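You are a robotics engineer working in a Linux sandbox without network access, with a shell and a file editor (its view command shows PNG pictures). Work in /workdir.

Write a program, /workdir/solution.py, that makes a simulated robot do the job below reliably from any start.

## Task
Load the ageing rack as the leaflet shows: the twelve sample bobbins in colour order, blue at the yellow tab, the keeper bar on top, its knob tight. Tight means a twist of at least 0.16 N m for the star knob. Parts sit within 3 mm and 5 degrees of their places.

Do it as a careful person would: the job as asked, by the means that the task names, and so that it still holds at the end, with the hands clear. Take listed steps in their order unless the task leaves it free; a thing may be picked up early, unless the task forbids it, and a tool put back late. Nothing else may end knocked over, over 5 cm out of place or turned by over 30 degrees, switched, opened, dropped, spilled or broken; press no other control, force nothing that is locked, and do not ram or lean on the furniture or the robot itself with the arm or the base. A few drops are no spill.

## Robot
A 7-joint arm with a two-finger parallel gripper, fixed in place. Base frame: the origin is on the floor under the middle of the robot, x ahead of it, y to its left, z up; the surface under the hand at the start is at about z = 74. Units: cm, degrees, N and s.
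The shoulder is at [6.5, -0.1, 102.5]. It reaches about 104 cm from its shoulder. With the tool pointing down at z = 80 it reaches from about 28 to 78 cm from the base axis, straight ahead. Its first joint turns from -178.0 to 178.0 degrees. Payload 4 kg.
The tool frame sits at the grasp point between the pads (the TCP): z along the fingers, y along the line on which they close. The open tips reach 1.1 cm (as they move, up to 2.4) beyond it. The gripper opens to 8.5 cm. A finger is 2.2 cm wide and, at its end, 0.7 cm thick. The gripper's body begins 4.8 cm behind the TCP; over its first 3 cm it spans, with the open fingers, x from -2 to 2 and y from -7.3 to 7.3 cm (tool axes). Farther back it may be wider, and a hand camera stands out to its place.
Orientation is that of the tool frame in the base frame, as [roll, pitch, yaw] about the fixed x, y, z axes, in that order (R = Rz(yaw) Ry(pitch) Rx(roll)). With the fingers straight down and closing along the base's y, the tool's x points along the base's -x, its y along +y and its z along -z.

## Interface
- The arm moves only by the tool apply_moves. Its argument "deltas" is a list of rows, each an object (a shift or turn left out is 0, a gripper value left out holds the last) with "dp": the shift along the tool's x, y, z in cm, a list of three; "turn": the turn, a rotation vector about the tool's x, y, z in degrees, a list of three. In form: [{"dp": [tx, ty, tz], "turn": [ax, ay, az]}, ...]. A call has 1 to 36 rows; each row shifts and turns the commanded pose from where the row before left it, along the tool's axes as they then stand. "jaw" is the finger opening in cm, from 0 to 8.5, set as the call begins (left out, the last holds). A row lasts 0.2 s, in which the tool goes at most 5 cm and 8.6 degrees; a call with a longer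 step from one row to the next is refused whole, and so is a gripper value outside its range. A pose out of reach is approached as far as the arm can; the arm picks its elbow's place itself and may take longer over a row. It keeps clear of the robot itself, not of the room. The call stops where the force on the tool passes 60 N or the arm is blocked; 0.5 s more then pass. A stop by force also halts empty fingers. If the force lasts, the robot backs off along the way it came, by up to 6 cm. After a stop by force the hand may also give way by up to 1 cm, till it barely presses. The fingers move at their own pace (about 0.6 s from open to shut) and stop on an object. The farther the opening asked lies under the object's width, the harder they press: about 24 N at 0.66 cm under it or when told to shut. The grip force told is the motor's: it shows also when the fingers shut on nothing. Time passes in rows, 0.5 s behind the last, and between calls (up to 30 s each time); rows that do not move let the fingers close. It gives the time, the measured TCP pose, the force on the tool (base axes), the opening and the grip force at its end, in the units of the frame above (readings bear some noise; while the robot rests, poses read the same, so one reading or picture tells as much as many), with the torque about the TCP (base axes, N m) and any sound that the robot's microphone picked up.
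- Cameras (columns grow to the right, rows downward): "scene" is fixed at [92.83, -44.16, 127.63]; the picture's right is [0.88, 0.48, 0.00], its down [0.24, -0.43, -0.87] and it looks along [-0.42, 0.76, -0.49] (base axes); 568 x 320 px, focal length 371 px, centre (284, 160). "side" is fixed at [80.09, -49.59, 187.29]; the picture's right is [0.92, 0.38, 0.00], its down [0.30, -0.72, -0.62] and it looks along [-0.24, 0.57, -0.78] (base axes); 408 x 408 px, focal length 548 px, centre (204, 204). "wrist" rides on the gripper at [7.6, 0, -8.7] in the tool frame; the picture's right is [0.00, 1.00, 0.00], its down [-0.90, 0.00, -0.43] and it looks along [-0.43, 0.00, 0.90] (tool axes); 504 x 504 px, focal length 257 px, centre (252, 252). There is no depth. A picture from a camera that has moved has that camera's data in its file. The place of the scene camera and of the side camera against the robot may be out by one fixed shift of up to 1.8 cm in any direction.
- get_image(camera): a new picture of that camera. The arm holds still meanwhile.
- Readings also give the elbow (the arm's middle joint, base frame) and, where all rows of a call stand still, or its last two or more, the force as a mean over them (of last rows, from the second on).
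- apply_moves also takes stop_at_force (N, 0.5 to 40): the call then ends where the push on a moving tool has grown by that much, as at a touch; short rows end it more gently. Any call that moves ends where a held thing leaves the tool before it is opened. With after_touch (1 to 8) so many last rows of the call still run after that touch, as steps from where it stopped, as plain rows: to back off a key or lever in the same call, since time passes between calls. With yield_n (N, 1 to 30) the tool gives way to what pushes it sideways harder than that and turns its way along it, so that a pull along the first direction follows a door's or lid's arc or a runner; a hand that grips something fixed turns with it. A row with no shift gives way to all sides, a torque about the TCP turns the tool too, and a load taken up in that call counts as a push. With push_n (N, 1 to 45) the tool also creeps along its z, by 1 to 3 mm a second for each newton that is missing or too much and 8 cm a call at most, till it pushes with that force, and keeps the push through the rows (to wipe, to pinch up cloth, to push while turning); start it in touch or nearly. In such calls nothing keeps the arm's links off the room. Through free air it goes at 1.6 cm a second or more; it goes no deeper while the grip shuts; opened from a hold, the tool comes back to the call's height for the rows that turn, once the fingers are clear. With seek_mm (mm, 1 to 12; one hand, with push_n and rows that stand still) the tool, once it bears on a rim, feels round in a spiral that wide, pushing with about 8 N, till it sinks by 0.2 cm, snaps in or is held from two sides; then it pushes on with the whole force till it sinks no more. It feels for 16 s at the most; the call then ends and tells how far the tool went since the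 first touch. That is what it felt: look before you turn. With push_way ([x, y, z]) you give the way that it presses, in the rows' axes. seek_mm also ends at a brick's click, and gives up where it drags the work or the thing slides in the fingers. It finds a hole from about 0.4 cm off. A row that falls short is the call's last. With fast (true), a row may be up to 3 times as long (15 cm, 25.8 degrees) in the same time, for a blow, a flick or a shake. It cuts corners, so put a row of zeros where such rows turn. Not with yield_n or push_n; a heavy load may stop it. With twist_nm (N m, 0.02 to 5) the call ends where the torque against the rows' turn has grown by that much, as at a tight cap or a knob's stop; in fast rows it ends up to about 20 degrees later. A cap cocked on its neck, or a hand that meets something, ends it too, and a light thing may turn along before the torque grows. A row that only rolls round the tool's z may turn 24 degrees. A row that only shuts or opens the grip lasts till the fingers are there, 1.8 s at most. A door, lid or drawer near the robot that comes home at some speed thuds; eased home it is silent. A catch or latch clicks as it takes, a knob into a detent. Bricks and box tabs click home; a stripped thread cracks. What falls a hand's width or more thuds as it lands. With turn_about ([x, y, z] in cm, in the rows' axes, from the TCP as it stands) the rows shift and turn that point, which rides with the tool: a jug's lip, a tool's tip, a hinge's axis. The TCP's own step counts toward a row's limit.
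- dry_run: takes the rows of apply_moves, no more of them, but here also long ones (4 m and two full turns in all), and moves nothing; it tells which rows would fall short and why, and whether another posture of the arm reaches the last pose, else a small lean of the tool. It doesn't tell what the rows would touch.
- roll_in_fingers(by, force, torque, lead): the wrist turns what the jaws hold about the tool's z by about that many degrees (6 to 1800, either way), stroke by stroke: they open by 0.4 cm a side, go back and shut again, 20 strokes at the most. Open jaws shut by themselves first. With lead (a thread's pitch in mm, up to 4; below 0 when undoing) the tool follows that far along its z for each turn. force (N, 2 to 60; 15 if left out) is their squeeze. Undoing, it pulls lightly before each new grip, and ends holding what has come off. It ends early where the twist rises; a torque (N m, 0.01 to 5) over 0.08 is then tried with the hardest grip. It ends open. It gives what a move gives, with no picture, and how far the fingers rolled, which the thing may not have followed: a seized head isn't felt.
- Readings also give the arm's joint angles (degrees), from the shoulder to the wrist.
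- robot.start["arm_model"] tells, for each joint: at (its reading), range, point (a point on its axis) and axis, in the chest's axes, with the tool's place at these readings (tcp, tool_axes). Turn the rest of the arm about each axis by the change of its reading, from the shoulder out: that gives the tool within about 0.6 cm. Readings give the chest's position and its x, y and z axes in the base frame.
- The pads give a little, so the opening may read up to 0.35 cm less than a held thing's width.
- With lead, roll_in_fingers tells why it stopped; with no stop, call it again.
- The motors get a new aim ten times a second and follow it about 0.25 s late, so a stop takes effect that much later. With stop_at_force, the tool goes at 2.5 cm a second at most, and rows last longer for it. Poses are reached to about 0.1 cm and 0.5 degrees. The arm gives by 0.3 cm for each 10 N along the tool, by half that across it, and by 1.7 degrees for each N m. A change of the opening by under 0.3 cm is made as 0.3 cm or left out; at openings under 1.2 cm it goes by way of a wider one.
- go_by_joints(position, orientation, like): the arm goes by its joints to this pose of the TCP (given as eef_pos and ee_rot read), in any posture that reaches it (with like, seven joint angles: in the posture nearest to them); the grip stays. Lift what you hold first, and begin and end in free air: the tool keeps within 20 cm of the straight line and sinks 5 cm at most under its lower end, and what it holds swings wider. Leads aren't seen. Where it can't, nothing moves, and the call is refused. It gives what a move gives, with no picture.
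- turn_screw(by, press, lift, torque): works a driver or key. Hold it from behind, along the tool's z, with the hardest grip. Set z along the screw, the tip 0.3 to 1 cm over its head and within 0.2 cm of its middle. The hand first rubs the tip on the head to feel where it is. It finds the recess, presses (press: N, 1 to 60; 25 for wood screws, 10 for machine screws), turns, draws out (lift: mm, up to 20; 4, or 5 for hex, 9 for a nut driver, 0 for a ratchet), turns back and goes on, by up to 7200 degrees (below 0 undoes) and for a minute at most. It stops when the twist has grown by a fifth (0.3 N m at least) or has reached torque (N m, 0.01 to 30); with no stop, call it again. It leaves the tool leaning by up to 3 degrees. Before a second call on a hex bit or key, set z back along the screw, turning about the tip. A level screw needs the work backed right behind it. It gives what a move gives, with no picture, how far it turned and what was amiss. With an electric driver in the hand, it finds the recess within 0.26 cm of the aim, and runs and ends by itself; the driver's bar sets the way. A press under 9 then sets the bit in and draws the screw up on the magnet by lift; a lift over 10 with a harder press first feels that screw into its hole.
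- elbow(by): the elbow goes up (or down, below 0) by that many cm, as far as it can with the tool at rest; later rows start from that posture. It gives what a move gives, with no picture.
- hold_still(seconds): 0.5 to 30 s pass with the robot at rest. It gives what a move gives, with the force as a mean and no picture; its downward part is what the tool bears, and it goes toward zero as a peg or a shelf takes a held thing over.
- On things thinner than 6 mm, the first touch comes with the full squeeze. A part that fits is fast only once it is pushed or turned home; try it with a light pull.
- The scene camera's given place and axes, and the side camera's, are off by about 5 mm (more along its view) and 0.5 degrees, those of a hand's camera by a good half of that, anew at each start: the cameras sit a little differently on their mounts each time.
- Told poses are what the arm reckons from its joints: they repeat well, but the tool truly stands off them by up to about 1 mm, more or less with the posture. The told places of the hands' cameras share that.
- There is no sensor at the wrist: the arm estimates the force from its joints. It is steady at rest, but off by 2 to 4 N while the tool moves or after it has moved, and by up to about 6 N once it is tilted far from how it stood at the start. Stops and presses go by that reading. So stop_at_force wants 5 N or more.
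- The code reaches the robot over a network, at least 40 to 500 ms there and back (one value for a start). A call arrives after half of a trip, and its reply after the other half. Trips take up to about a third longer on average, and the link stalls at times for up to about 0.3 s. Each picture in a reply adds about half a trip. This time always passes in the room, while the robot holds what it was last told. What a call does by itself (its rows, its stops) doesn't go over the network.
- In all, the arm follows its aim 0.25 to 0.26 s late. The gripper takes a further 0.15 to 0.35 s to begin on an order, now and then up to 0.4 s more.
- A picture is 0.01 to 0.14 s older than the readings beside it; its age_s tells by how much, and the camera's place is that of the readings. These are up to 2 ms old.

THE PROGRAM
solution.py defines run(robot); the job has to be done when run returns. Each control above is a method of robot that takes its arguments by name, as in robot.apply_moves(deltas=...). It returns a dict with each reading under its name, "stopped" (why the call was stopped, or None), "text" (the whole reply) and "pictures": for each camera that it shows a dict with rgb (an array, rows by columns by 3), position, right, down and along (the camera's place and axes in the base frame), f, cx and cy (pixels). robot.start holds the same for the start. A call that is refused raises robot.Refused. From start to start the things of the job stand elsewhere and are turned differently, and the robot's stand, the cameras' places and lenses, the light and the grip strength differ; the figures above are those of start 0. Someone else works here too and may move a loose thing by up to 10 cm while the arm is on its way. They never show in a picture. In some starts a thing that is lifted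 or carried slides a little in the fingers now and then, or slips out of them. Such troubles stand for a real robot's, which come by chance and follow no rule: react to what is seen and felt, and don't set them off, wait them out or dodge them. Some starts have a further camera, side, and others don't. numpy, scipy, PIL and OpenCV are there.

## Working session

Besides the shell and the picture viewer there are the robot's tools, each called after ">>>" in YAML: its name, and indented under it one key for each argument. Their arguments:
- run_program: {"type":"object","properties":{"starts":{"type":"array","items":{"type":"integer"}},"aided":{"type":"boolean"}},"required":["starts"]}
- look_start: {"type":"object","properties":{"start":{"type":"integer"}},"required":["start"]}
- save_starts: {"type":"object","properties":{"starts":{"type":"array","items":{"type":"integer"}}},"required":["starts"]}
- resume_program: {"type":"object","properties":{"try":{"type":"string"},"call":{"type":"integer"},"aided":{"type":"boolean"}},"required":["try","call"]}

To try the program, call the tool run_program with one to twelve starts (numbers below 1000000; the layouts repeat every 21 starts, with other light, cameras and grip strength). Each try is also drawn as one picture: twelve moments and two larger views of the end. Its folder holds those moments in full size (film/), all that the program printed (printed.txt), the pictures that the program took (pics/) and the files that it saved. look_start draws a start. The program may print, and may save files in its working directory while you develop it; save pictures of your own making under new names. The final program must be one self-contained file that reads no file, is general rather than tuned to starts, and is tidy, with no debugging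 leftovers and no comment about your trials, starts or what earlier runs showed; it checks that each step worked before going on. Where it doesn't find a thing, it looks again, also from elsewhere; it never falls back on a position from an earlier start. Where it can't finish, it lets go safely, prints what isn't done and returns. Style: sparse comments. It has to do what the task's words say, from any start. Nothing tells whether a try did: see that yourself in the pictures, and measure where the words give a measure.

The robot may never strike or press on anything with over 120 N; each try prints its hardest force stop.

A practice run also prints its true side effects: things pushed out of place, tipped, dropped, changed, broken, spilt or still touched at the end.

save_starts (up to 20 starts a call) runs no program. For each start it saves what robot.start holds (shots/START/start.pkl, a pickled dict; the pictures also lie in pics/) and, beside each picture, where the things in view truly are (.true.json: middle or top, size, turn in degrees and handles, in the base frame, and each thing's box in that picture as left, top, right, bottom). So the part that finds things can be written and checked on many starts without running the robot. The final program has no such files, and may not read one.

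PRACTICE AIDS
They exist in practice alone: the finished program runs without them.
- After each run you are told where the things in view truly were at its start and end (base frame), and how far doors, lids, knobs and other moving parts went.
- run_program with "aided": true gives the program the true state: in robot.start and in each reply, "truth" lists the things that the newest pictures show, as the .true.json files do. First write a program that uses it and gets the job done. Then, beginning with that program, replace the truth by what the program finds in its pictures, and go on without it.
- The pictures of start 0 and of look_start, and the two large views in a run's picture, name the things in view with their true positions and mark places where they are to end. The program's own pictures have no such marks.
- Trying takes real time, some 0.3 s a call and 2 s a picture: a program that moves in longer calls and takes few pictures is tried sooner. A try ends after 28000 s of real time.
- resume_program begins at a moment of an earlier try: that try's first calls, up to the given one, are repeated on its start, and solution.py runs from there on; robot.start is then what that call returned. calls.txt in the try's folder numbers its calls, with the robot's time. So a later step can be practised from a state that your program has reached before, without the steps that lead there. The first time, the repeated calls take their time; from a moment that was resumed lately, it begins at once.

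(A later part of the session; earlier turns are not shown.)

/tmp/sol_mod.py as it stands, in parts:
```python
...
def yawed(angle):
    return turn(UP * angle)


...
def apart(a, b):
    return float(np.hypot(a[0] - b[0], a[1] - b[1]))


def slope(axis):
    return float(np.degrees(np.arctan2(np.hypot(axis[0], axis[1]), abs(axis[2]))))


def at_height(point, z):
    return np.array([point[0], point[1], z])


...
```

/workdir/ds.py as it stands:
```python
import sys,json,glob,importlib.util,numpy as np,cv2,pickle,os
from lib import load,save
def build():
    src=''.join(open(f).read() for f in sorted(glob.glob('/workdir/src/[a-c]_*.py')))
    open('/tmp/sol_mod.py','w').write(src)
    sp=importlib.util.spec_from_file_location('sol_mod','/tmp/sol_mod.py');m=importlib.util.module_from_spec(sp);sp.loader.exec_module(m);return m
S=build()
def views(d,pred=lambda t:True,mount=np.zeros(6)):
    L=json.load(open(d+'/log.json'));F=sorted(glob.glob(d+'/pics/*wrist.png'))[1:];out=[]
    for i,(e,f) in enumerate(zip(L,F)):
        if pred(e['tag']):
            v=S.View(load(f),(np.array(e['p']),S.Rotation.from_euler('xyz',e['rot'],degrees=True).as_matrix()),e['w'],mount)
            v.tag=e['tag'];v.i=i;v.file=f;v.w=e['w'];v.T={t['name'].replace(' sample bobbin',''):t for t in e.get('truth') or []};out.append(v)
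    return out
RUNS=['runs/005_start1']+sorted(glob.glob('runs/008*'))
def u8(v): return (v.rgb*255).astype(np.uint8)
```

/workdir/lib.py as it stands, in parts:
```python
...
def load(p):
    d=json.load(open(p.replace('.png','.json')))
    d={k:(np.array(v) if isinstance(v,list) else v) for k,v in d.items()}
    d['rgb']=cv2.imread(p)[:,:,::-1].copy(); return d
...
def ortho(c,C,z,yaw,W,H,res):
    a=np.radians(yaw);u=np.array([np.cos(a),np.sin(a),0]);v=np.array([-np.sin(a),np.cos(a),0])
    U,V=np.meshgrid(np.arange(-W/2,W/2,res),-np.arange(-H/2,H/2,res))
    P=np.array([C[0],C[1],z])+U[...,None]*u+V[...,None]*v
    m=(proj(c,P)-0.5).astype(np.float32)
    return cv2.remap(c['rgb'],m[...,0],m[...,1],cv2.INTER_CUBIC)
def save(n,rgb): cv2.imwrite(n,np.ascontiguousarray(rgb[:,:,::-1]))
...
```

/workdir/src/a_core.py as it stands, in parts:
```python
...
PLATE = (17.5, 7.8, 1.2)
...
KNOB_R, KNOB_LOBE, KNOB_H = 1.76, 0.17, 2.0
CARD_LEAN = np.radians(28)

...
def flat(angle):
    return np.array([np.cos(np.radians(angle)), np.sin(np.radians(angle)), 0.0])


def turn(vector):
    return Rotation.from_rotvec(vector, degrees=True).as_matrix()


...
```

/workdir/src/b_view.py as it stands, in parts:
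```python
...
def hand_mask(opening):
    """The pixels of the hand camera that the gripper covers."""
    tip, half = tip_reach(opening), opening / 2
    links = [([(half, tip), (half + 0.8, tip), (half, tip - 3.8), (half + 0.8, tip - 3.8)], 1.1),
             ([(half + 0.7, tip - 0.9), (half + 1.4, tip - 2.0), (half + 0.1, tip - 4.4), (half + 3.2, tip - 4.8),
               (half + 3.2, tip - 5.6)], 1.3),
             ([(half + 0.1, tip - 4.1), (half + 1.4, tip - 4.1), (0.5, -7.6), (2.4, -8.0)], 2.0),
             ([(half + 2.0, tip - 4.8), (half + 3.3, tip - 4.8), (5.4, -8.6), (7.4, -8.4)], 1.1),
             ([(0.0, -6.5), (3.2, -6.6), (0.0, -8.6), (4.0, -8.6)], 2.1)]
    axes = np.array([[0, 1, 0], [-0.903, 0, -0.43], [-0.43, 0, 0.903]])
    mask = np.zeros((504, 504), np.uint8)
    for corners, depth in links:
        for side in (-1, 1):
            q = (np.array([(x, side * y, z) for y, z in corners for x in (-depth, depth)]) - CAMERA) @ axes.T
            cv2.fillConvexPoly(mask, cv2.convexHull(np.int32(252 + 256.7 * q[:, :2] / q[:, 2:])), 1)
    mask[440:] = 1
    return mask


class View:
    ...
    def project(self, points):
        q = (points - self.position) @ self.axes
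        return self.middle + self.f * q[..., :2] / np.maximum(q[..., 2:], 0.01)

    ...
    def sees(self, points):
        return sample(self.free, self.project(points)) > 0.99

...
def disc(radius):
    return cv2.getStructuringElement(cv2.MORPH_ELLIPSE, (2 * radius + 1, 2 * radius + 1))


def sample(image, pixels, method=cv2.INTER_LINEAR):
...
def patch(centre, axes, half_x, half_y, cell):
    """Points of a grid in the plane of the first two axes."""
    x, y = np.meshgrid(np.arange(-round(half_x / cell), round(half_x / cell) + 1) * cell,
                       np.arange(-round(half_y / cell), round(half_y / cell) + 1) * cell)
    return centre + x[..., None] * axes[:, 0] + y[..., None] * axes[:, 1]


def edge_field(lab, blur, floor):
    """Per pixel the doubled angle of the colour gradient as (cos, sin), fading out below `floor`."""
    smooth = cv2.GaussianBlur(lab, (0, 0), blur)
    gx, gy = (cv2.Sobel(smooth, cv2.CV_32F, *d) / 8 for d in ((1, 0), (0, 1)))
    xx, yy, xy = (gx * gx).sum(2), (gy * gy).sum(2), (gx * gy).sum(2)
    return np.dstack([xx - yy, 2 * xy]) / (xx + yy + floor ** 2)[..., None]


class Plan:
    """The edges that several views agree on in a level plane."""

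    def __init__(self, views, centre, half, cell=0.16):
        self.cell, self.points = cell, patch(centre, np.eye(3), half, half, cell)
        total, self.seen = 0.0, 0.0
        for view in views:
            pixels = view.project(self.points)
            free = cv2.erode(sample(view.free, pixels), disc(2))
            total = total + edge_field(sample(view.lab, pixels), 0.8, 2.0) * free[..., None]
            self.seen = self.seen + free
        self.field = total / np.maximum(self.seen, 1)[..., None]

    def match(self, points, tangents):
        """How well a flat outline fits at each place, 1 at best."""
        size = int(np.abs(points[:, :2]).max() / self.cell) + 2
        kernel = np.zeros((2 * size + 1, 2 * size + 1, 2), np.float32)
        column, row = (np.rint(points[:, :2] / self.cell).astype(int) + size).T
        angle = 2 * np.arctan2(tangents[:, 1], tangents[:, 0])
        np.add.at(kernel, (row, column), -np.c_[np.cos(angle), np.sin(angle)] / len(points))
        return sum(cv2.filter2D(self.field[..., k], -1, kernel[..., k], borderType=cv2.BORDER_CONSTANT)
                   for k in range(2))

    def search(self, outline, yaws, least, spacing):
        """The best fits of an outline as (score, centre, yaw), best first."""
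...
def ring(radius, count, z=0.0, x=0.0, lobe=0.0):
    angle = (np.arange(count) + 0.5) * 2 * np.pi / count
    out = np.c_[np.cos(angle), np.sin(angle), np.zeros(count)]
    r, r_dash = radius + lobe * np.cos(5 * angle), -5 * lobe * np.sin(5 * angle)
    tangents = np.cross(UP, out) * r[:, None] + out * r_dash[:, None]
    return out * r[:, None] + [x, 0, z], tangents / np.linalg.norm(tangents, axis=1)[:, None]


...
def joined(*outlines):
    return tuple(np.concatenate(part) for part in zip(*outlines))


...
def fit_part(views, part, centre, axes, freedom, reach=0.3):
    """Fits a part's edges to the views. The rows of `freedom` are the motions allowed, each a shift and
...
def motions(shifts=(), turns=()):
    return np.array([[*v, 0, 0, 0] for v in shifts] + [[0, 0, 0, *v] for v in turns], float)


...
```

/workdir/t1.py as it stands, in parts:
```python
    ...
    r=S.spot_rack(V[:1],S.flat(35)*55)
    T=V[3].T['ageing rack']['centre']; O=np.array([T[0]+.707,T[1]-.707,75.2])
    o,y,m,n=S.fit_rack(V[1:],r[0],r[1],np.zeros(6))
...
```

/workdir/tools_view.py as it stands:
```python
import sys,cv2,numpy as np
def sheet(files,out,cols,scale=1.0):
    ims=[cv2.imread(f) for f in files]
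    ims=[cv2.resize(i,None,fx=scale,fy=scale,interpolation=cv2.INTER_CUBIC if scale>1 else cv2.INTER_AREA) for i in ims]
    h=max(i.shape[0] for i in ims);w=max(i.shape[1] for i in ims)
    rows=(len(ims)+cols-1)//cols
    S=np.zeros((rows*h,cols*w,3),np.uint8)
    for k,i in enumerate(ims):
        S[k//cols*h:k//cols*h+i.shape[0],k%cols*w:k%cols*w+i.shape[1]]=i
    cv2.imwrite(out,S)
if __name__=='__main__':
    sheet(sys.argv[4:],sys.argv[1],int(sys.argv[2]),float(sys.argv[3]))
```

```bash
cd /workdir && ls runs/008_start6/ runs/008_start6/pics | head -30; python tools_view.py v/a.png 4 0.9 $(ls runs/008_start6/pics/*wrist.png | sed -n '2,9p'); cat shots/0/pics/*side.true.json | head -c 2500
```

```text
runs/008_start6/:
calls.txt
film
film.png
log.json
pics
printed.txt
solution.py

runs/008_start6/pics:
000_scene.json
000_scene.png
000_side.json
000_side.png
000_wrist.json
000_wrist.png
004_wrist.json
004_wrist.png
006_wrist.json
006_wrist.png
009_wrist.json
009_wrist.png
011_wrist.json
011_wrist.png
013_wrist.json
013_wrist.png
015_wrist.json
015_wrist.png
018_wrist.json
018_wrist.png
{"time_s": 0.0, "things": [{"name": "blue sample bobbin", "centre": [63.1, 13.4, 75.8], "size": [4.4, 4.4, 3.6], "yaw": -117.0, "tilt": 0, "foot_top_z": [74.0, 77.6], "box": [233, 267, 252, 291]}, {"name": "orange sample bobbin", "centre": [35.9, 54.4, 75.8], "size": [4.4, 4.4, 3.6], "yaw": -37.0, "tilt": 0, "foot_top_z": [74.0, 77.6], "box": [194, 123, 209, 143]}, {"name": "green sample bobbin", "centre": [90.7, 16.5, 75.8], "size": [4.4, 4.4, 3.6], "yaw": 71.0, "tilt": 0, "foot_top_z": [74.0, 77.6], "box": [352, 296, 375, 321]}, {"name": "brown sample bobbin", "centre": [19.8, 50.4, 75.8], "size": [4.4, 4.4, 3.6], "yaw": -78.0, "tilt": 0, "foot_top_z": [74.0, 77.6], "box": [137, 117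, 153, 136]}, {"name": "grey sample bobbin", "centre": [74.1, -0.7, 75.8], "size": [4.4, 4.4, 3.6], "yaw": 88.0, "tilt": 0, "foot_top_z": [74.0, 77.6], "box": [258, 336, 280, 362]}, {"name": "white sample bobbin", "centre": [21.6, 42.0, 75.8], "size": [4.4, 4.4, 3.6], "yaw": -149.0, "tilt": 0, "foot_top_z": [74.0, 77.6], "box": [129, 138, 146, 158]}, {"name": "red sample bobbin", "centre": [25.8, 57.9, 75.8], "size": [4.4, 4.4, 3.6], "yaw": 151.0, "tilt": 0, "foot_top_z": [74.0, 77.6], "box": [167, 106, 182, 125]}, {"name": "black sample bobbin", "centre": [65.4, -2.1, 75.8], "size": [4.4, 4.4, 3.6], "yaw": -136.0, "tilt": 0, "foot_top_z": [74.0, 77.6], "box": [218, 327, 239, 353]}, {"name": "yellow sample bobbin", "centre": [63.4, 28.7, 75.8], "size": [4.4, 4.4, 3.6], "yaw": -42.0, "tilt": 0, "foot_top_z": [74.0, 77.6], "box": [255, 218, 274, 241]}, {"name": "purple sample bobbin", "centre": [28.2, 46.7, 75.8], "size": [4.4, 4.4, 3.6], "yaw": -111.0, "tilt": 0, "foot_top_z": [74.0, 77.6], "box": [158, 133, 175, 153]}, {"name": "pink sample bobbin", "centre": [58.7, 4.3, 75.8], "size": [4.4, 4.4, 3.6], "yaw": -51.0, "tilt": 0, "foot_top_z": [74.0, 77.6], "box": [201, 292, 220, 317]}, {"name": "teal sample bobbin", "centre": [11.3, 40.7, 75.8], "size": [4.4, 4.4, 3.6], "yaw": 153.0, "tilt": 0, "foot_top_z": [74.0, 77.6], "box": [95, 131, 112, 151]}, {"name": "keeper bar", "centre": [31.7, 20.6, 75.6], "size": [33.0, 4.4, 0.8], "yaw": -42.0, "tilt": 0, "foot_top_z": [75.2, 76.0], "box": [106, 168, 170, 269]}, {"name": "star knob", "centre": [50.8, 2.2, 75.0], "size": [3.9, 3.9, 2.0], "yaw": -50.0, "tilt": 0, "foot_top_z": [74.0, 76.0], "box": [166, 293, 183, 311]}]}
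```

View /workdir/v/a.png

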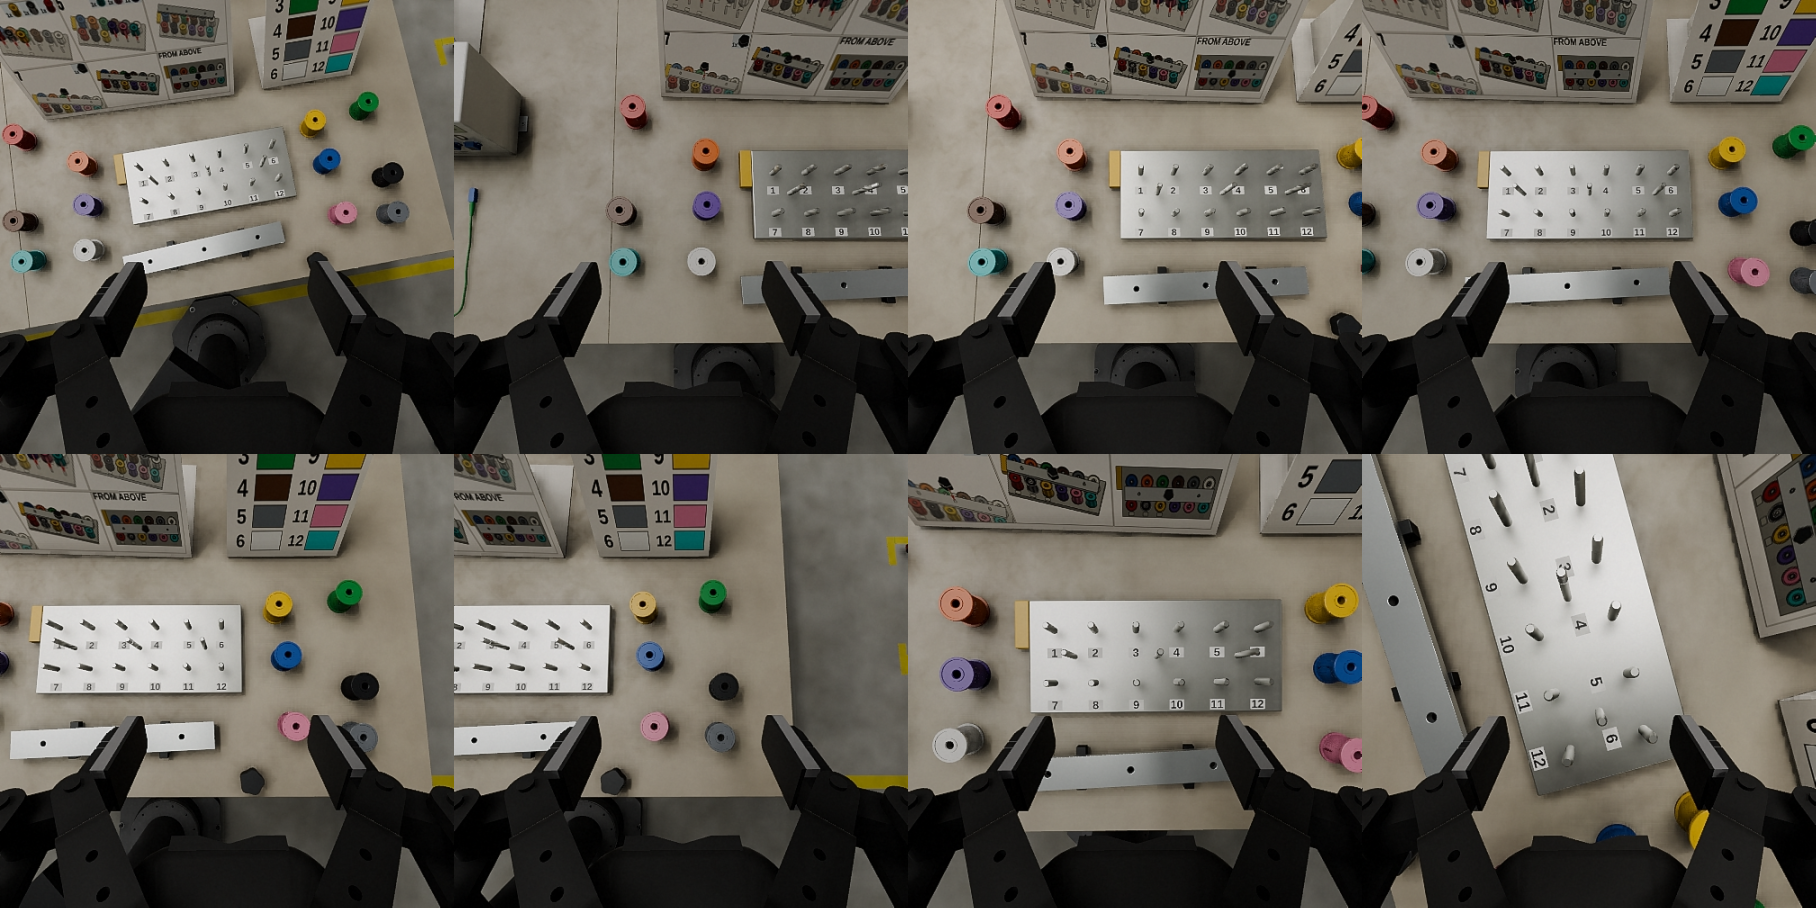

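View /workdir/start0/pics/000_scene.png

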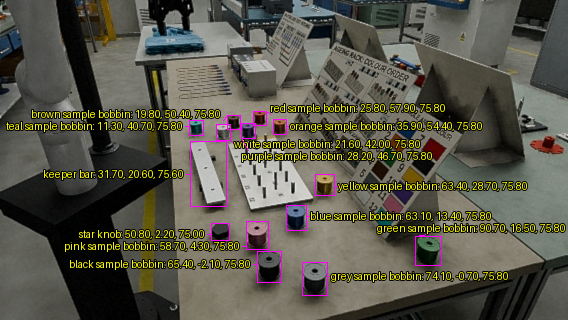

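```bash
cd /workdir && sed -i 's/mask\[440:\] = 1/mask[408:] = 1/' src/b_view.py && cat > t2.py <<'E'
from ds import *
import time
cal=pickle.load(open('cal.pkl','rb'))
for d in RUNS:
    o,y,m=cal[d]
    V=views(d,lambda t:t in('first','survey'),m);t=time.time()
    T={}
    for v in V: T.update(v.T)
    plan=S.Plan(V,S.at_height(o,77.6-0.08),56)
    out=S.joined(S.ring(2.2,56),S.ring(0.55,28))
    F=plan.search(out,[0],0.15,3.5)
    res=[]
    for sc,c,_ in F[:16]:
        c2,r,sup=S.fit_part(V,S.BOBBIN,c-S.UP*1.8,np.eye(3),S.motions(np.eye(3)))
        n=min((n for n in T if n in S.ORDER),key=lambda n:S.apart(T[n]['centre'],c2))
        e=c2-T[n]['centre']
        res.append('%s %.2f %.2f %s'%(n if S.apart(e,[0,0])<1 else 'NONE',sc,sup,e.round(2) if S.apart(e,[0,0])<1 else ((c2-o)@S.yawed(y)).round(1)))
    print(d,round(time.time()-t,1));print(' | '.join(res))
E
python t2.py
```

```text
runs/005_start1 1.0
yellow 0.94 0.96 [ 0.03 -0.04 -0.14] | green 0.93 0.87 [ 0.06 -0.04 -0.27] | red 0.92 0.98 [ 0.02  0.19 -0.3 ] | blue 0.92 0.92 [-0.03 -0.1  -0.17] | pink 0.91 0.99 [-0.06 -0.03 -0.13] | purple 0.91 0.96 [-0.06  0.   -0.21] | white 0.90 0.92 [-0.06  0.02 -0.17] | orange 0.90 0.97 [-0.02  0.04 -0.22] | teal 0.88 0.97 [-0.04  0.09 -0.25] | grey 0.83 0.98 [-0.09 -0.03 -0.17] | brown 0.81 0.91 [-0.06  0.02 -0.18] | black 0.66 0.81 [-0.06 -0.01 -0.21] | NONE 0.38 0.46 [-30.   41.4   0.3] | NONE 0.37 0.30 [-14.7 -15.5   0.3] | NONE 0.36 0.29 [ -3.4 -15.6   0.2] | NONE 0.34 0.28 [  7.1 -15.5   0.6]
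runs/008_start0 0.8
yellow 0.95 0.98 [-0.08  0.04 -0.1 ] | white 0.94 0.92 [ 0.   -0.01 -0.14] | teal 0.93 0.99 [-0.02  0.02 -0.16] | blue 0.93 0.95 [-0.04  0.05 -0.13] | purple 0.93 0.97 [ 0.02 -0.   -0.15] | pink 0.93 1.00 [ 0.02  0.06 -0.12] | red 0.93 0.95 [-0.07  0.02 -0.21] | green 0.92 0.93 [ 0.09  0.1  -0.23] | orange 0.92 0.93 [-0.09 -0.09 -0.12] | brown 0.85 0.96 [-0.02  0.   -0.17] | grey 0.83 0.99 [ 0.06  0.07 -0.18] | black 0.63 0.78 [ 0.    0.11 -0.13] | NONE 0.37 0.29 [ -3.2 -15.9  -0. ] | NONE 0.36 0.30 [-14.2 -16.4   0. ] | NONE 0.36 0.37 [-32.6  38.7   0.6] | NONE 0.36 0.33 [ 24.1 -15.7   0.8]
runs/008_start13 0.8
yellow 0.94 0.90 [-0.07  0.12 -0.17] | teal 0.93 0.96 [-0.06  0.04 -0.1 ] | green 0.92 0.85 [ 0.06  0.09 -0.29] | white 0.91 0.96 [-0.   -0.   -0.11] | blue 0.91 0.91 [-0.01  0.14 -0.2 ] | purple 0.91 0.98 [-0.11 -0.   -0.15] | orange 0.91 0.94 [-0.09  0.01 -0.1 ] | pink 0.90 0.98 [-0.01  0.1  -0.19] | red 0.89 0.96 [-0.1   0.04 -0.12] | brown 0.84 0.96 [-0.12  0.08 -0.2 ] | grey 0.80 1.00 [-0.03  0.11 -0.18] | black 0.64 0.83 [ 0.14  0.12 -0.34] | NONE 0.41 0.31 [-14.4 -15.5  -0.1] | NONE 0.35 0.45 [-28.9  41.3   0.1] | NONE 0.31 0.32 [30.9 18.2  0.5] | NONE 0.31 0.55 [-11.2  14.5   0.4]
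runs/008_start16 0.7
purple 0.93 0.92 [-0.05 -0.04 -0.17] | white 0.93 0.97 [-0.01 -0.06 -0.14] | blue 0.93 0.96 [-0.03 -0.06 -0.21] | yellow 0.93 0.98 [-0.03 -0.05 -0.21] | teal 0.93 0.99 [-0.08 -0.04 -0.16] | green 0.91 0.94 [ 0.05 -0.08 -0.32] | orange 0.90 0.94 [-0.04 -0.06 -0.18] | red 0.90 0.93 [-0.08 -0.04 -0.17] | pink 0.89 1.00 [-0.03 -0.08 -0.22] | brown 0.82 0.88 [-0.1  -0.04 -0.18] | grey 0.80 0.97 [-0.04 -0.09 -0.22] | black 0.59 0.86 [ 0.02 -0.15 -0.31] | NONE 0.37 0.59 [-28.9  48.    0.4] | NONE 0.37 0.31 [-14.1 -15.4   0.4] | NONE 0.36 0.28 [ -3.  -15.3   0.9] | NONE 0.36 0.47 [-9.8 40.   0.2]
runs/008_start19 0.9
yellow 0.95 1.00 [ 0.09 -0.01 -0.11] | green 0.95 0.99 [-0.02 -0.03 -0.03] | white 0.94 1.00 [ 0.09  0.06 -0.16] | blue 0.93 0.98 [ 0.07  0.01 -0.11] | purple 0.92 0.90 [ 0.05  0.05 -0.16] | red 0.92 0.86 [ 0.07  0.13 -0.16] | orange 0.92 0.94 [ 0.07  0.07 -0.17] | teal 0.92 1.00 [ 0.06  0.17 -0.25] | pink 0.91 1.00 [ 0.01  0.04 -0.11] | brown 0.82 0.92 [ 0.02  0.12 -0.15] | grey 0.77 0.99 [-0.03  0.15  0.11] | black 0.69 0.96 [-0.04  0.01 -0.04] | NONE 0.42 0.42 [-14.3 -15.4   0. ] | NONE 0.34 0.62 [-10.1  41.8   0.9] | NONE 0.33 0.55 [-14.8  41.9   0.2] | NONE 0.32 0.33 [ 17.1 -12.8   0.1]
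runs/008_start6 0.9
yellow 0.94 1.00 [ 0.03 -0.04 -0.09] | blue 0.93 0.99 [ 0.04  0.03 -0.08] | green 0.93 1.00 [ 0.12 -0.02 -0.08] | pink 0.92 1.00 [ 0.1  -0.04 -0.08] | white 0.92 0.98 [-0.09  0.07 -0.15] | purple 0.92 0.90 [-0.05 -0.01 -0.16] | orange 0.92 0.92 [-0.01  0.1  -0.2 ] | red 0.90 0.88 [-0.11  0.08 -0.19] | teal 0.89 0.99 [-0.07 -0.03 -0.16] | grey 0.80 0.99 [-0.01  0.04  0.03] | brown 0.79 0.90 [-0.07  0.02 -0.18] | black 0.63 0.96 [-0.01 -0.02 -0.03] | NONE 0.41 0.42 [ 18.9 -21.7   0.4] | NONE 0.36 0.32 [-14.9 -15.9  -0. ] | NONE 0.35 0.32 [ -3.6 -15.4   0.1] | NONE 0.33 0.40 [30.9 18.3  0.6]
runs/008_start8 0.9
teal 0.93 0.98 [-0.09  0.02 -0.23] | yellow 0.91 0.86 [ 0.04 -0.04 -0.21] | white 0.91 0.95 [-0.02  0.05 -0.12] | red 0.91 0.96 [-0.05  0.04 -0.13] | purple 0.91 0.94 [-0.07  0.1  -0.23] | green 0.90 0.84 [ 0.1  -0.12 -0.36] | blue 0.90 0.88 [ 0.03 -0.03 -0.22] | pink 0.90 0.96 [-0.03 -0.08 -0.21] | orange 0.87 0.90 [-0.01  0.11 -0.21] | brown 0.83 0.94 [-0.03  0.07 -0.2 ] | grey 0.82 0.93 [-0.05 -0.07 -0.18] | black 0.69 0.85 [-0.04 -0.12 -0.22] | NONE 0.41 0.64 [-24.9  43.5   0.4] | NONE 0.36 0.29 [-14.2 -14.4   0.4] | NONE 0.35 0.50 [-6.8 36.6  0.2] | NONE 0.33 0.24 [ -3.1 -14.7   0.7]
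```

```bash
cd /workdir && cat > t3.py <<'E'
from ds import *
cal=pickle.load(open('cal.pkl','rb'))
rows=[];D=[]
for d in RUNS:
    o,y,m=cal[d]
    V=views(d,lambda t:t in('first','survey') or t.startswith('hover') ,m)
    for v in V:
        g=S.patch(S.at_height(o,74),S.yawed(y),45,14,1.0).reshape(-1,3);l=(g-o)@S.yawed(y)
        g=g[(abs(l[:,0])>21)|(l[:,1]>9)];g=g[v.sees(g)]
        tab=np.median(S.sample(v.rgb,v.project(g)),0) if len(g)>20 else np.full(3,np.nan)
        for n,t in v.T.items():
            if n not in S.ORDER or abs(t['centre'][2]-75.8)>.1: continue
            c=np.array(t['centre']);top=c+np.concatenate([S.ring(r,24,1.8)[0] for r in(1.2,1.5)])
            if not v.sees(top).all(): continue
            loc=S.at_height(c,74)+np.concatenate([S.ring(r,24)[0] for r in(5,7,9)]);loc=loc[v.sees(loc)]
            D.append((d,v.tag,n,np.median(S.sample(v.rgb,v.project(top)),0),tab,np.median(S.sample(v.rgb,v.project(loc)),0),S.slope(v.position-c)))
pickle.dump(D,open('col.pkl','wb'))
H=[]
for d in RUNS:
    R=[]
    for n in S.ORDER:
        e=[x for x in D if x[0]==d and x[2]==n][:9];im=np.zeros((22,9*16+4,3))
        for k,x in enumerate(e): im[:15,k*16:k*16+16]=x[3];im[15:20,k*16:k*16+16]=x[5]
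        R.append(im)
    H.append(np.vstack(R))
save('v/a.png',cv2.resize((np.hstack(H)*255).astype(np.uint8),None,fx=1.6,fy=1.6,interpolation=0))
for d in RUNS: print(d,np.round([x[4] for x in D if x[0]==d and x[2]=='purple' and x[1] in('first','survey')][:4],2).tolist())
E
python t3.py
```

```text
runs/005_start1 [[0.6200000047683716, 0.5799999833106995, 0.5099999904632568], [0.7900000214576721, 0.75, 0.6700000166893005], [0.6700000166893005, 0.6299999952316284, 0.5600000023841858], [0.6600000262260437, 0.6200000047683716, 0.550000011920929]]
runs/008_start0 [[0.5400000214576721, 0.5, 0.4300000071525574], [0.5799999833106995, 0.550000011920929, 0.4699999988079071], [0.6399999856948853, 0.6000000238418579, 0.5199999809265137], [0.5799999833106995, 0.5400000214576721, 0.4699999988079071]]
runs/008_start13 [[0.6200000047683716, 0.5400000214576721, 0.4300000071525574], [0.6399999856948853, 0.550000011920929, 0.46000000834465027], [0.6700000166893005, 0.5899999737739563, 0.47999998927116394], [0.6700000166893005, 0.5899999737739563, 0.4699999988079071]]
runs/008_start16 [[0.5600000023841858, 0.550000011920929, 0.5099999904632568], [0.6000000238418579, 0.5899999737739563, 0.5400000214576721], [0.5299999713897705, 0.5199999809265137, 0.47999998927116394]]
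runs/008_start19 [[0.6399999856948853, 0.6000000238418579, 0.5099999904632568], [0.6499999761581421, 0.6200000047683716, 0.5400000214576721], [0.6700000166893005, 0.6299999952316284, 0.550000011920929], [0.6700000166893005, 0.6299999952316284, 0.5400000214576721]]
runs/008_start6 [[0.5600000023841858, 0.5299999713897705, 0.4699999988079071], [0.5400000214576721, 0.5, 0.44999998807907104], [0.6100000143051147, 0.5799999833106995, 0.5199999809265137], [0.550000011920929, 0.5099999904632568, 0.44999998807907104]]
runs/008_start8 [[0.800000011920929, 0.7699999809265137, 0.7200000286102295], [0.6899999976158142, 0.6600000262260437, 0.6100000143051147]]
```

View /workdir/v/a.png

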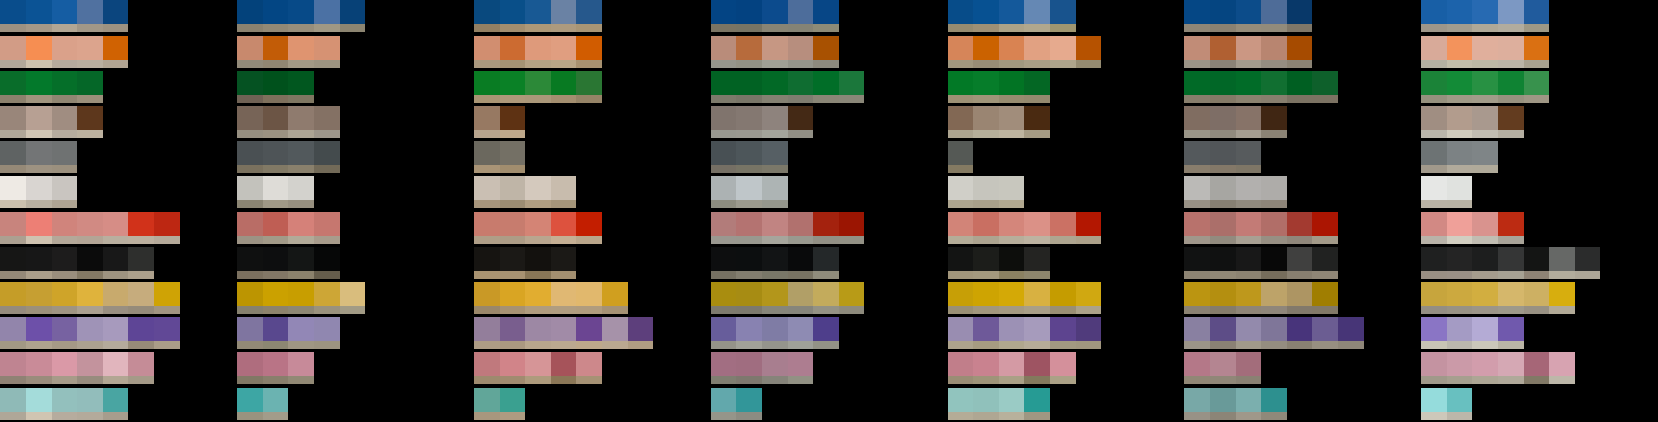

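```bash
cd /workdir && cat > t4.py <<'E'
from ds import *
D=pickle.load(open('col.pkl','rb'))
for g in (2.2,):
  for n in S.ORDER:
    e=[x for x in D if x[2]==n and np.isfinite(x[4]).all()]
    F=[]
    for x in e:
        tab=x[4]**g;c=x[3]**g/tab*np.array([1,.88,.70])
        lo=c.min();ch=c.max()-lo
        hue=np.degrees(np.arctan2(3**.5*(c[1]-c[2]),2*c[0]-c[1]-c[2]))
        F.append((hue,ch,lo))
    F=np.array(F);print('%-7s'%n,len(e),'hue',np.percentile(F[:,0],[0,10,50,90,100]).round(),'chroma',np.percentile(F[:,1],[0,10,50,90,100]).round(2),'lo',np.percentile(F[:,2],[0,10,50,90,100]).round(2))
E
python t4.py
```

```text
blue    35 hue [-139. -137. -134. -132. -132.] chroma [0.71 0.81 0.94 1.14 1.42] lo [0.   0.   0.   0.3  0.47]
orange  35 hue [ 9. 10. 12. 13. 14.] chroma [0.94 1.04 1.34 1.62 1.79] lo [0.   0.   0.64 0.77 0.88]
green   33 hue [124. 125. 126. 130. 131.] chroma [0.31 0.46 0.57 0.76 0.88] lo [0.   0.   0.   0.04 0.13]
brown   26 hue [14. 15. 18. 21. 22.] chroma [0.17 0.2  0.31 0.35 0.37] lo [0.01 0.01 0.45 0.57 0.61]
grey    19 hue [-177. -171. -153. -149.  178.] chroma [0.03 0.04 0.08 0.11 0.13] lo [0.25 0.26 0.33 0.47 0.52]
white   22 hue [-149. -138.   34.   47.  180.] chroma [0.01 0.04 0.1  0.18 0.32] lo [1.01 1.1  1.47 1.81 2.18]
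red     38 hue [0. 1. 2. 3. 5.] chroma [0.95 0.97 1.13 1.36 1.67] lo [0.   0.   0.54 0.63 0.78]
black   36 hue [-177. -156. -120.  153.  172.] chroma [0.   0.   0.   0.   0.02] lo [0.   0.   0.01 0.05 0.28]
yellow  42 hue [37. 37. 38. 39. 41.] chroma [1.15 1.32 1.65 1.97 2.14] lo [0.   0.   0.05 0.64 0.81]
purple  40 hue [-113. -111. -109. -105.  -93.] chroma [0.29 0.49 0.6  0.74 0.85] lo [0.11 0.12 0.63 0.77 0.83]
pink    32 hue [-21. -18. -15. -10.  -9.] chroma [0.65 0.69 0.85 0.95 1.09] lo [0.28 0.57 0.69 0.88 1.13]
teal    21 hue [-180. -179.  173.  179.  180.] chroma [0.49 0.6  0.76 0.98 1.23] lo [0.05 0.09 0.51 0.78 0.8 ]
```

```bash
cd /workdir && cat > t5.py <<'E'
from lib import *
import os
ims=[]
for s in range(20):
    f=f'shots/{s}/pics/000_side.png'
    if not os.path.exists(f): f=f'shots/{s}/pics/000_scene.png'
    c=load(f);T={}
    for j in glob.glob(f'shots/{s}/pics/*.true.json'): T.update({t['name']:t for t in json.load(open(j))['things']})
    b=T['keeper bar']['centre'];C=np.array(b)+v*15.5
    if 'ageing rack' in T: C=np.array(T['ageing rack']['centre'])+u
    o=ortho(c,C-u*10+v*5,74,-45,130,70,0.29);cv2.putText(o,str(s),(5,20),0,.7,(255,0,0),2);ims.append(o)
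save('v/a.png',np.vstack([np.hstack(ims[k:k+4]) for k in range(0,20,4)]))
E
python t5.py
```

```text
(no output)
```

View /workdir/v/a.png

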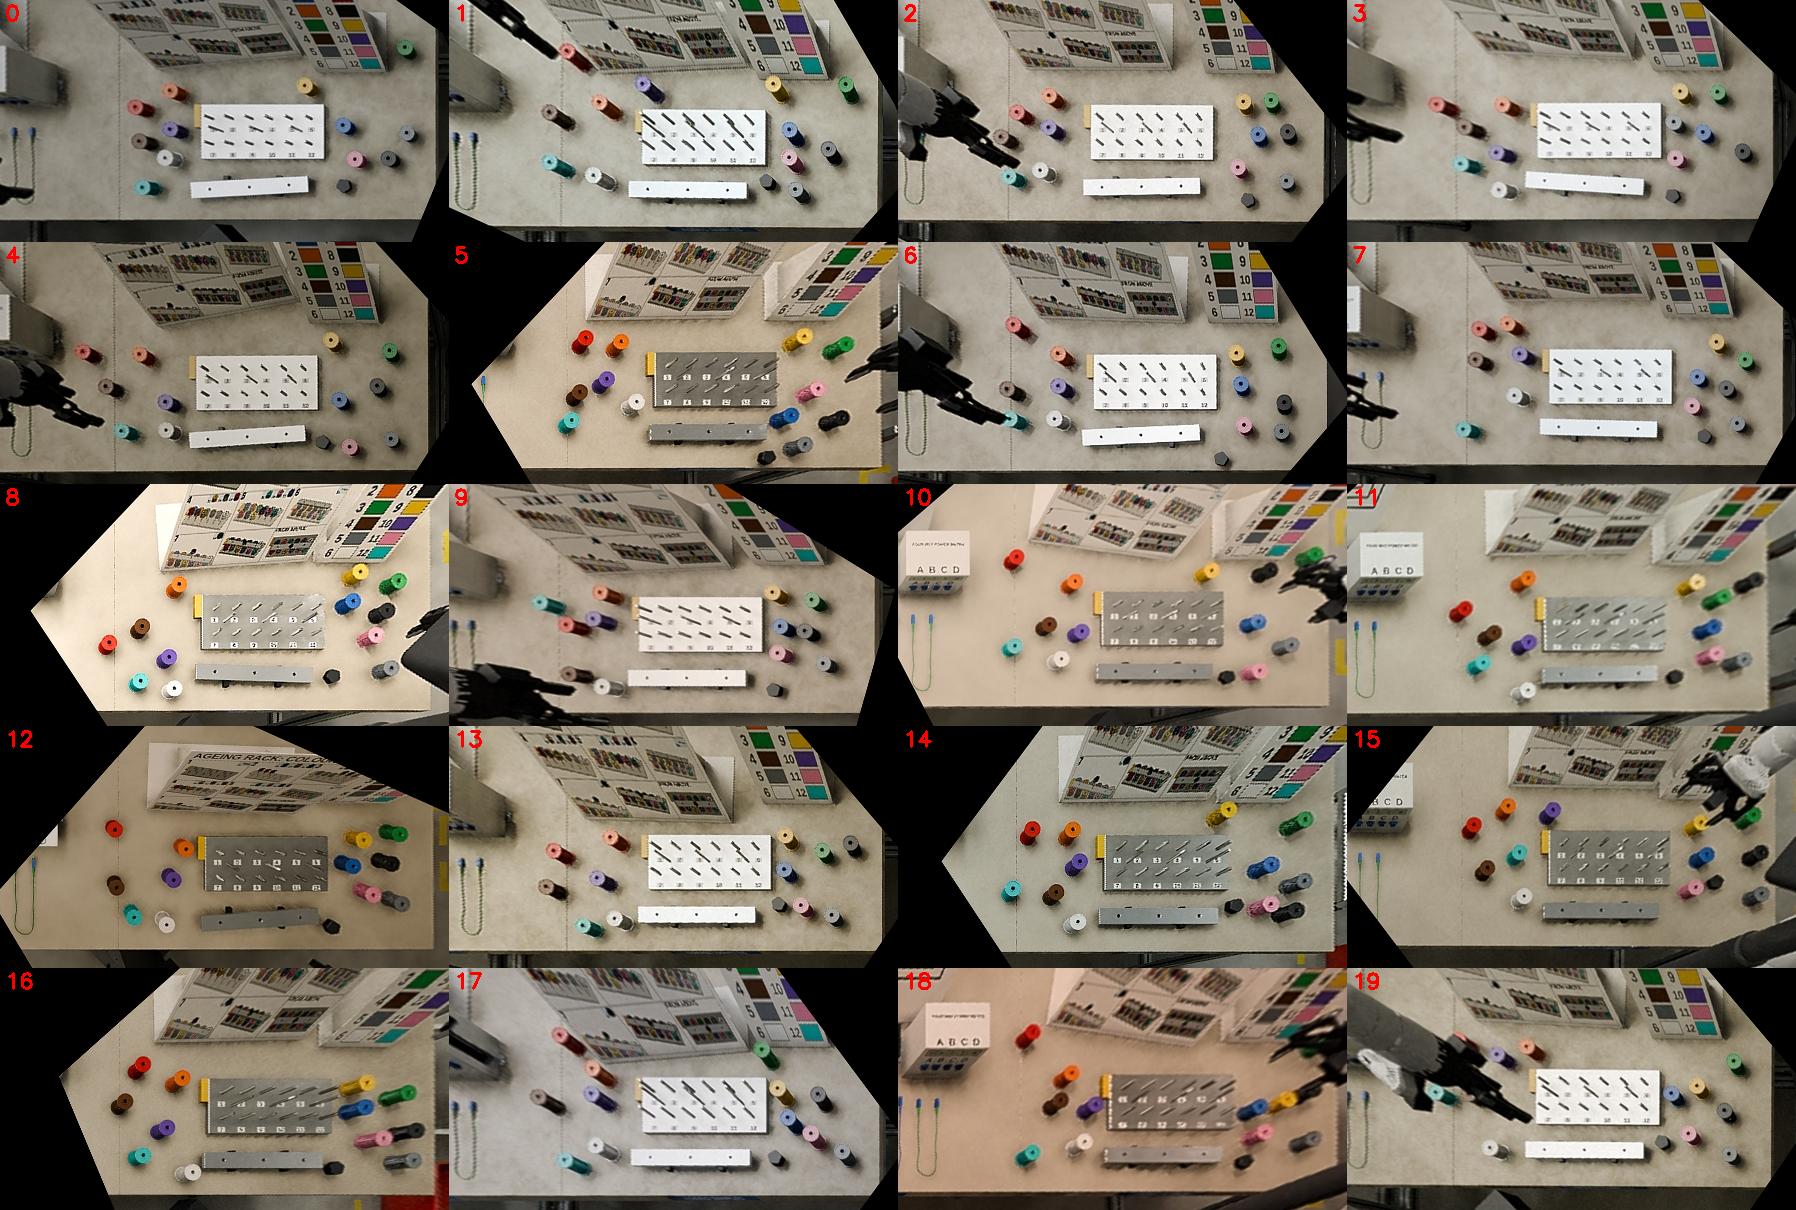

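```bash
cd /workdir && python - <<'E'
s=open('src/b_view.py').read()
old=s[s.index('class Plan:'):s.index('    def match(self')]
new='''class Plan:
    """The edges that several views agree on in a plane, level unless axes are given."""

    def __init__(self, views, centre, half, cell=0.16, axes=np.eye(3)):
        self.cell, self.points = cell, patch(centre, axes, *np.broadcast_to(half, 2), cell)
        total, squares, seen = 0.0, 0.0, 0.0
        for view in views:
            pixels = view.project(self.points)
            free = cv2.erode(sample(view.free, pixels), disc(2))
            field = edge_field(sample(view.lab, pixels), 0.8, 2.0) * free[..., None]
            total, squares, seen = total + field, squares + (field ** 2).sum(2), seen + free
        self.field = total / np.maximum(seen, 1)[..., None]
        self.agreement = ((total ** 2).sum(2) - squares) / np.maximum(seen * (seen - 1), 2)

'''
s=s.replace(old,new)
open('src/b_view.py','w').write(s)
E
cat > src/c_parts.py <<'E'


def find_cards(views, origin, yaw):
    """The leaflet and the colour card behind the rack, each as (foot, yaw, half width, height)."""
    cards, cell = [], 0.3
    sweeps = []
    for slant in np.arange(-8, 8.1, 1.6):
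        axes = yawed(yaw + slant) @ turn([90 - np.degrees(CARD_LEAN), 0, 0])
        for y in np.arange(9, 27, 0.35):
            foot = origin + yawed(yaw) @ [0, y, -PLATE[2]]
            plan = Plan(views, foot + axes[:, 1] * 6, (51, 6), cell, axes)
            sweeps.append((plan.agreement.mean(0), plan.points[0], yaw + slant))
    usual = np.median([columns for columns, _, _ in sweeps], axis=0)
    taken = np.zeros(len(usual), bool)
    for half, height in CARDS:
        span = int(2 * half / cell)
        means = np.array([ndimage.uniform_filter1d(np.where(taken, -0.1, columns - usual), span, mode="constant")
                          for columns, _, _ in sweeps])
        best, column = np.unravel_index(means.argmax(), means.shape)
        print(means.max().round(3), usual.mean().round(3),end=' ')
        if means.max() > 0.04:
            cards.append((sweeps[best][1][column], sweeps[best][2], half, height))
            taken[max(column - span // 2, 0):column + span // 2] = True
    return cards
E
sed -i 's/^CARD_LEAN = np.radians(28)/CARD_LEAN, CARDS = np.radians(28), ((21.0, 26.5), (10.0, 23.1))/' src/a_core.py
cat > t6.py <<'E'
from ds import *
import time
cal=pickle.load(open('cal.pkl','rb'));ims=[]
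for d in RUNS:
    o,y,m=cal[d]
    V=views(d,lambda t:t in('first','survey'),m);t=time.time()
    T={}
    for v in V: T.update(v.T)
    C=S.find_cards(V,o,y);L=T['leaflet'];f=S.at_height(L['centre'],74)-S.flat(L['yaw']+90)*9.65
    print(d,round(time.time()-t,1),[(((c[0]-o)@S.yawed(y)).round(1),round(c[1],1)) for c in C],((f-o)@S.yawed(y)).round(1),L['yaw'])
    v=V[3];im=u8(v).copy()
    for c in C:
        A=S.yawed(c[1])@S.turn([62,0,0]);P=c[0]+np.array([[-1,15],[-1,0],[1,0],[1,15]])*[c[2],1]@A[:,:2].T
        cv2.polylines(im,[np.int32(v.project(P))],False,(255,0,0),1)
    ims.append(im[:200])
save('v/a.png',np.vstack([np.hstack(ims[:3]),np.hstack(ims[3:6])]))
E
python t6.py
```

```text
0.286 0.092 0.349 0.092 Traceback (most recent call last):
  File "/workdir/t6.py", line 9, in <module>
    C=S.find_cards(V,o,y);L=T['leaflet'];f=S.at_height(L['centre'],74)-S.flat(L['yaw']+90)*9.65
                            ~^^^^^^^^^^^
KeyError: 'leaflet'
```

View /workdir/v/a.png

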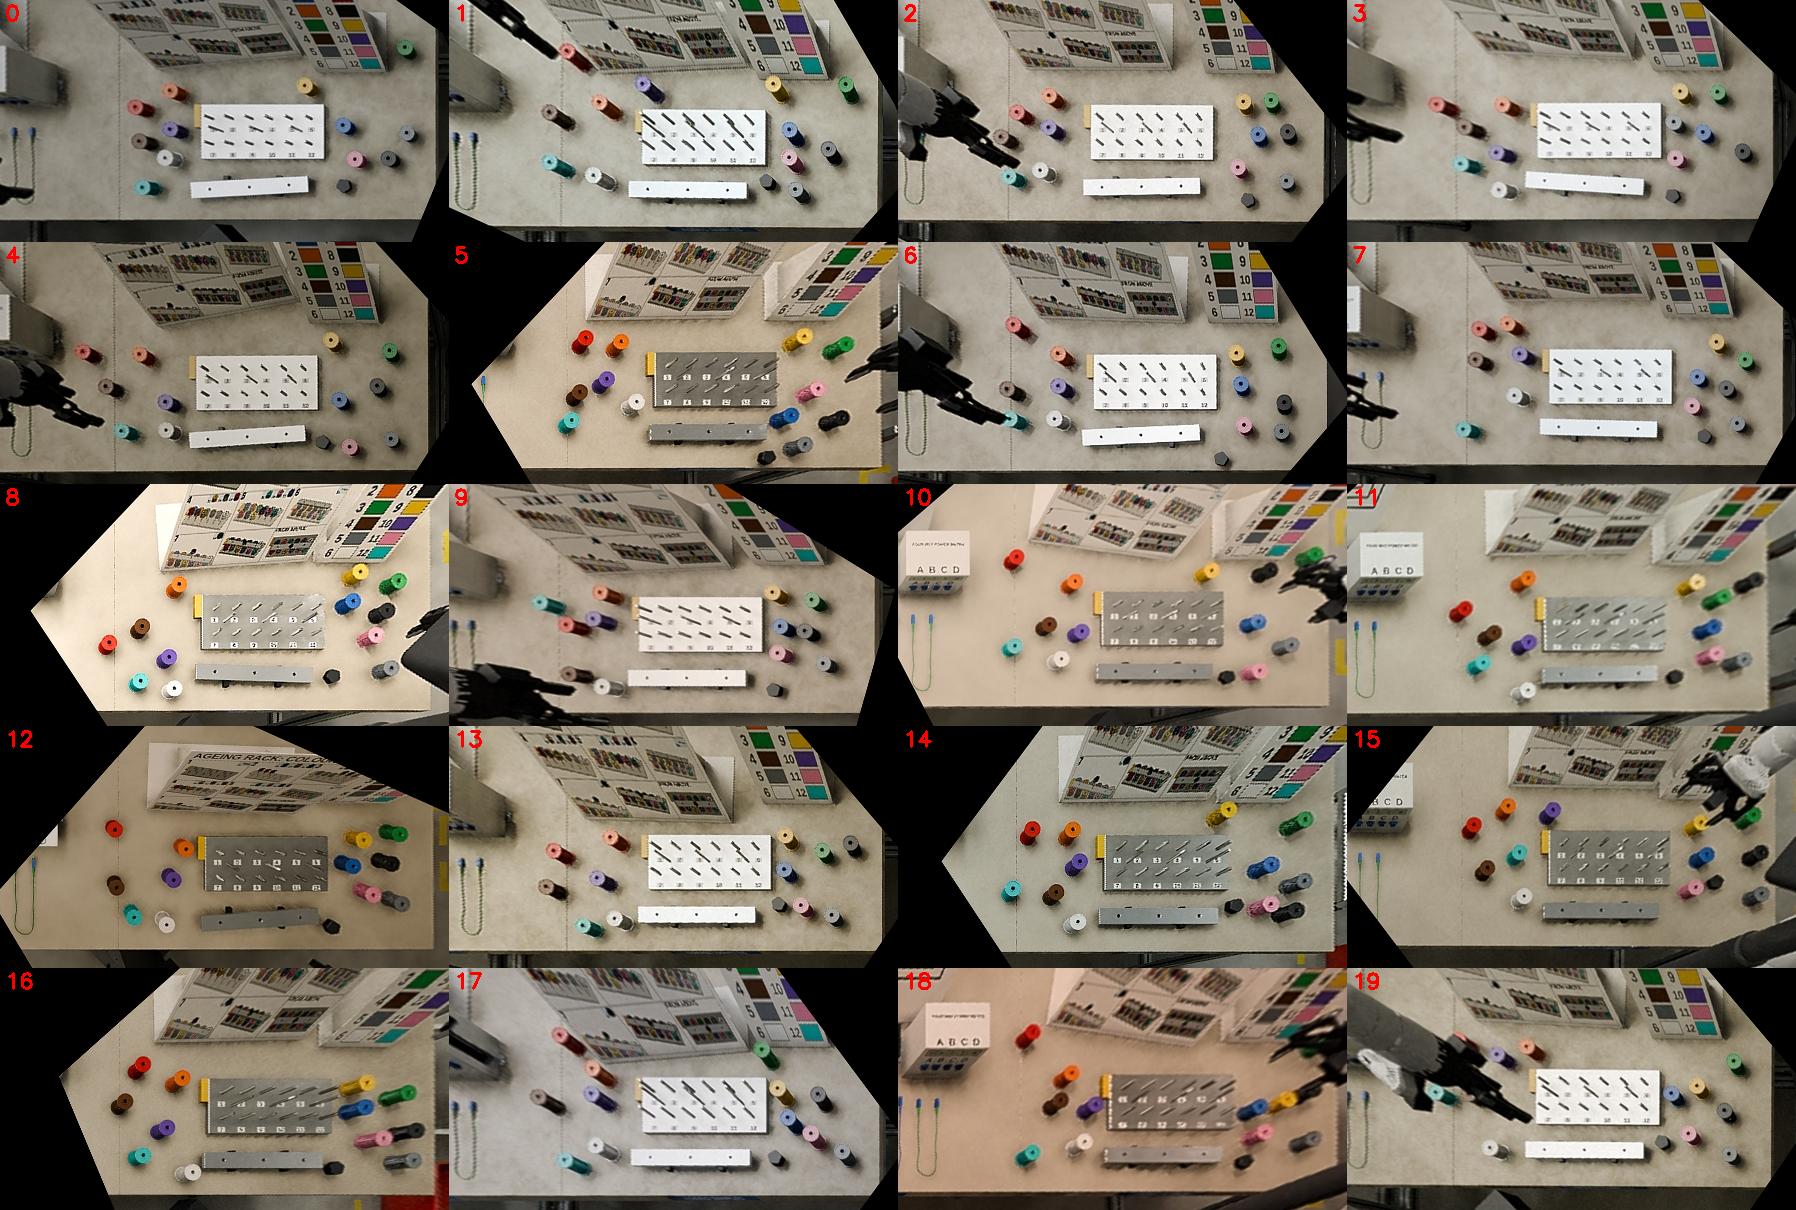

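```bash
cd /workdir && python - <<'E'
s=open('t6.py').read()
s=s.replace("L=T['leaflet'];f=S.at_height(L['centre'],74)-S.flat(L['yaw']+90)*9.65","").replace(",((f-o)@S.yawed(y)).round(1),L['yaw'])",")")
open('t6.py','w').write(s)
E
python t6.py
```

```text
0.286 0.092 0.349 0.092 runs/005_start1 10.8 [(array([-9.9, 19.6, -1.2]), np.float64(-41.9)), (array([26.1, 17. , -1.2]), np.float64(-45.1))]
0.293 0.082 0.371 0.082 runs/008_start0 8.7 [(array([-10.5,  19.7,  -1.2]), np.float64(-40.2)), (array([26.1, 17. , -1.2]), np.float64(-45.0))]
0.336 0.059 0.373 0.059 runs/008_start13 9.1 [(array([-14.7,  11.9,  -1.2]), np.float64(-46.5)), (array([26.4, 17. , -1.2]), np.float64(-44.9))]
0.296 0.067 0.366 0.067 runs/008_start16 10.4 [(array([-11.7,  18.8,  -1.2]), np.float64(-43.4)), (array([26.1, 17. , -1.2]), np.float64(-45.0))]
0.305 0.079 0.392 0.079 runs/008_start19 7.6 [(array([-13.8,  20.6,  -1.2]), np.float64(-46.7)), (array([26.1, 17. , -1.2]), np.float64(-45.1))]
0.293 0.09 0.307 0.09 runs/008_start6 9.9 [(array([-12.9,  17.8,  -1.2]), np.float64(-46.6)), (array([26.1, 17.4, -1.2]), np.float64(-43.4))]
0.293 0.069 0.324 0.069 runs/008_start8 11.1 [(array([-8.7, 16. , -1.2]), np.float64(-40.3)), (array([25.8, 17. , -1.2]), np.float64(-45.1))]
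```

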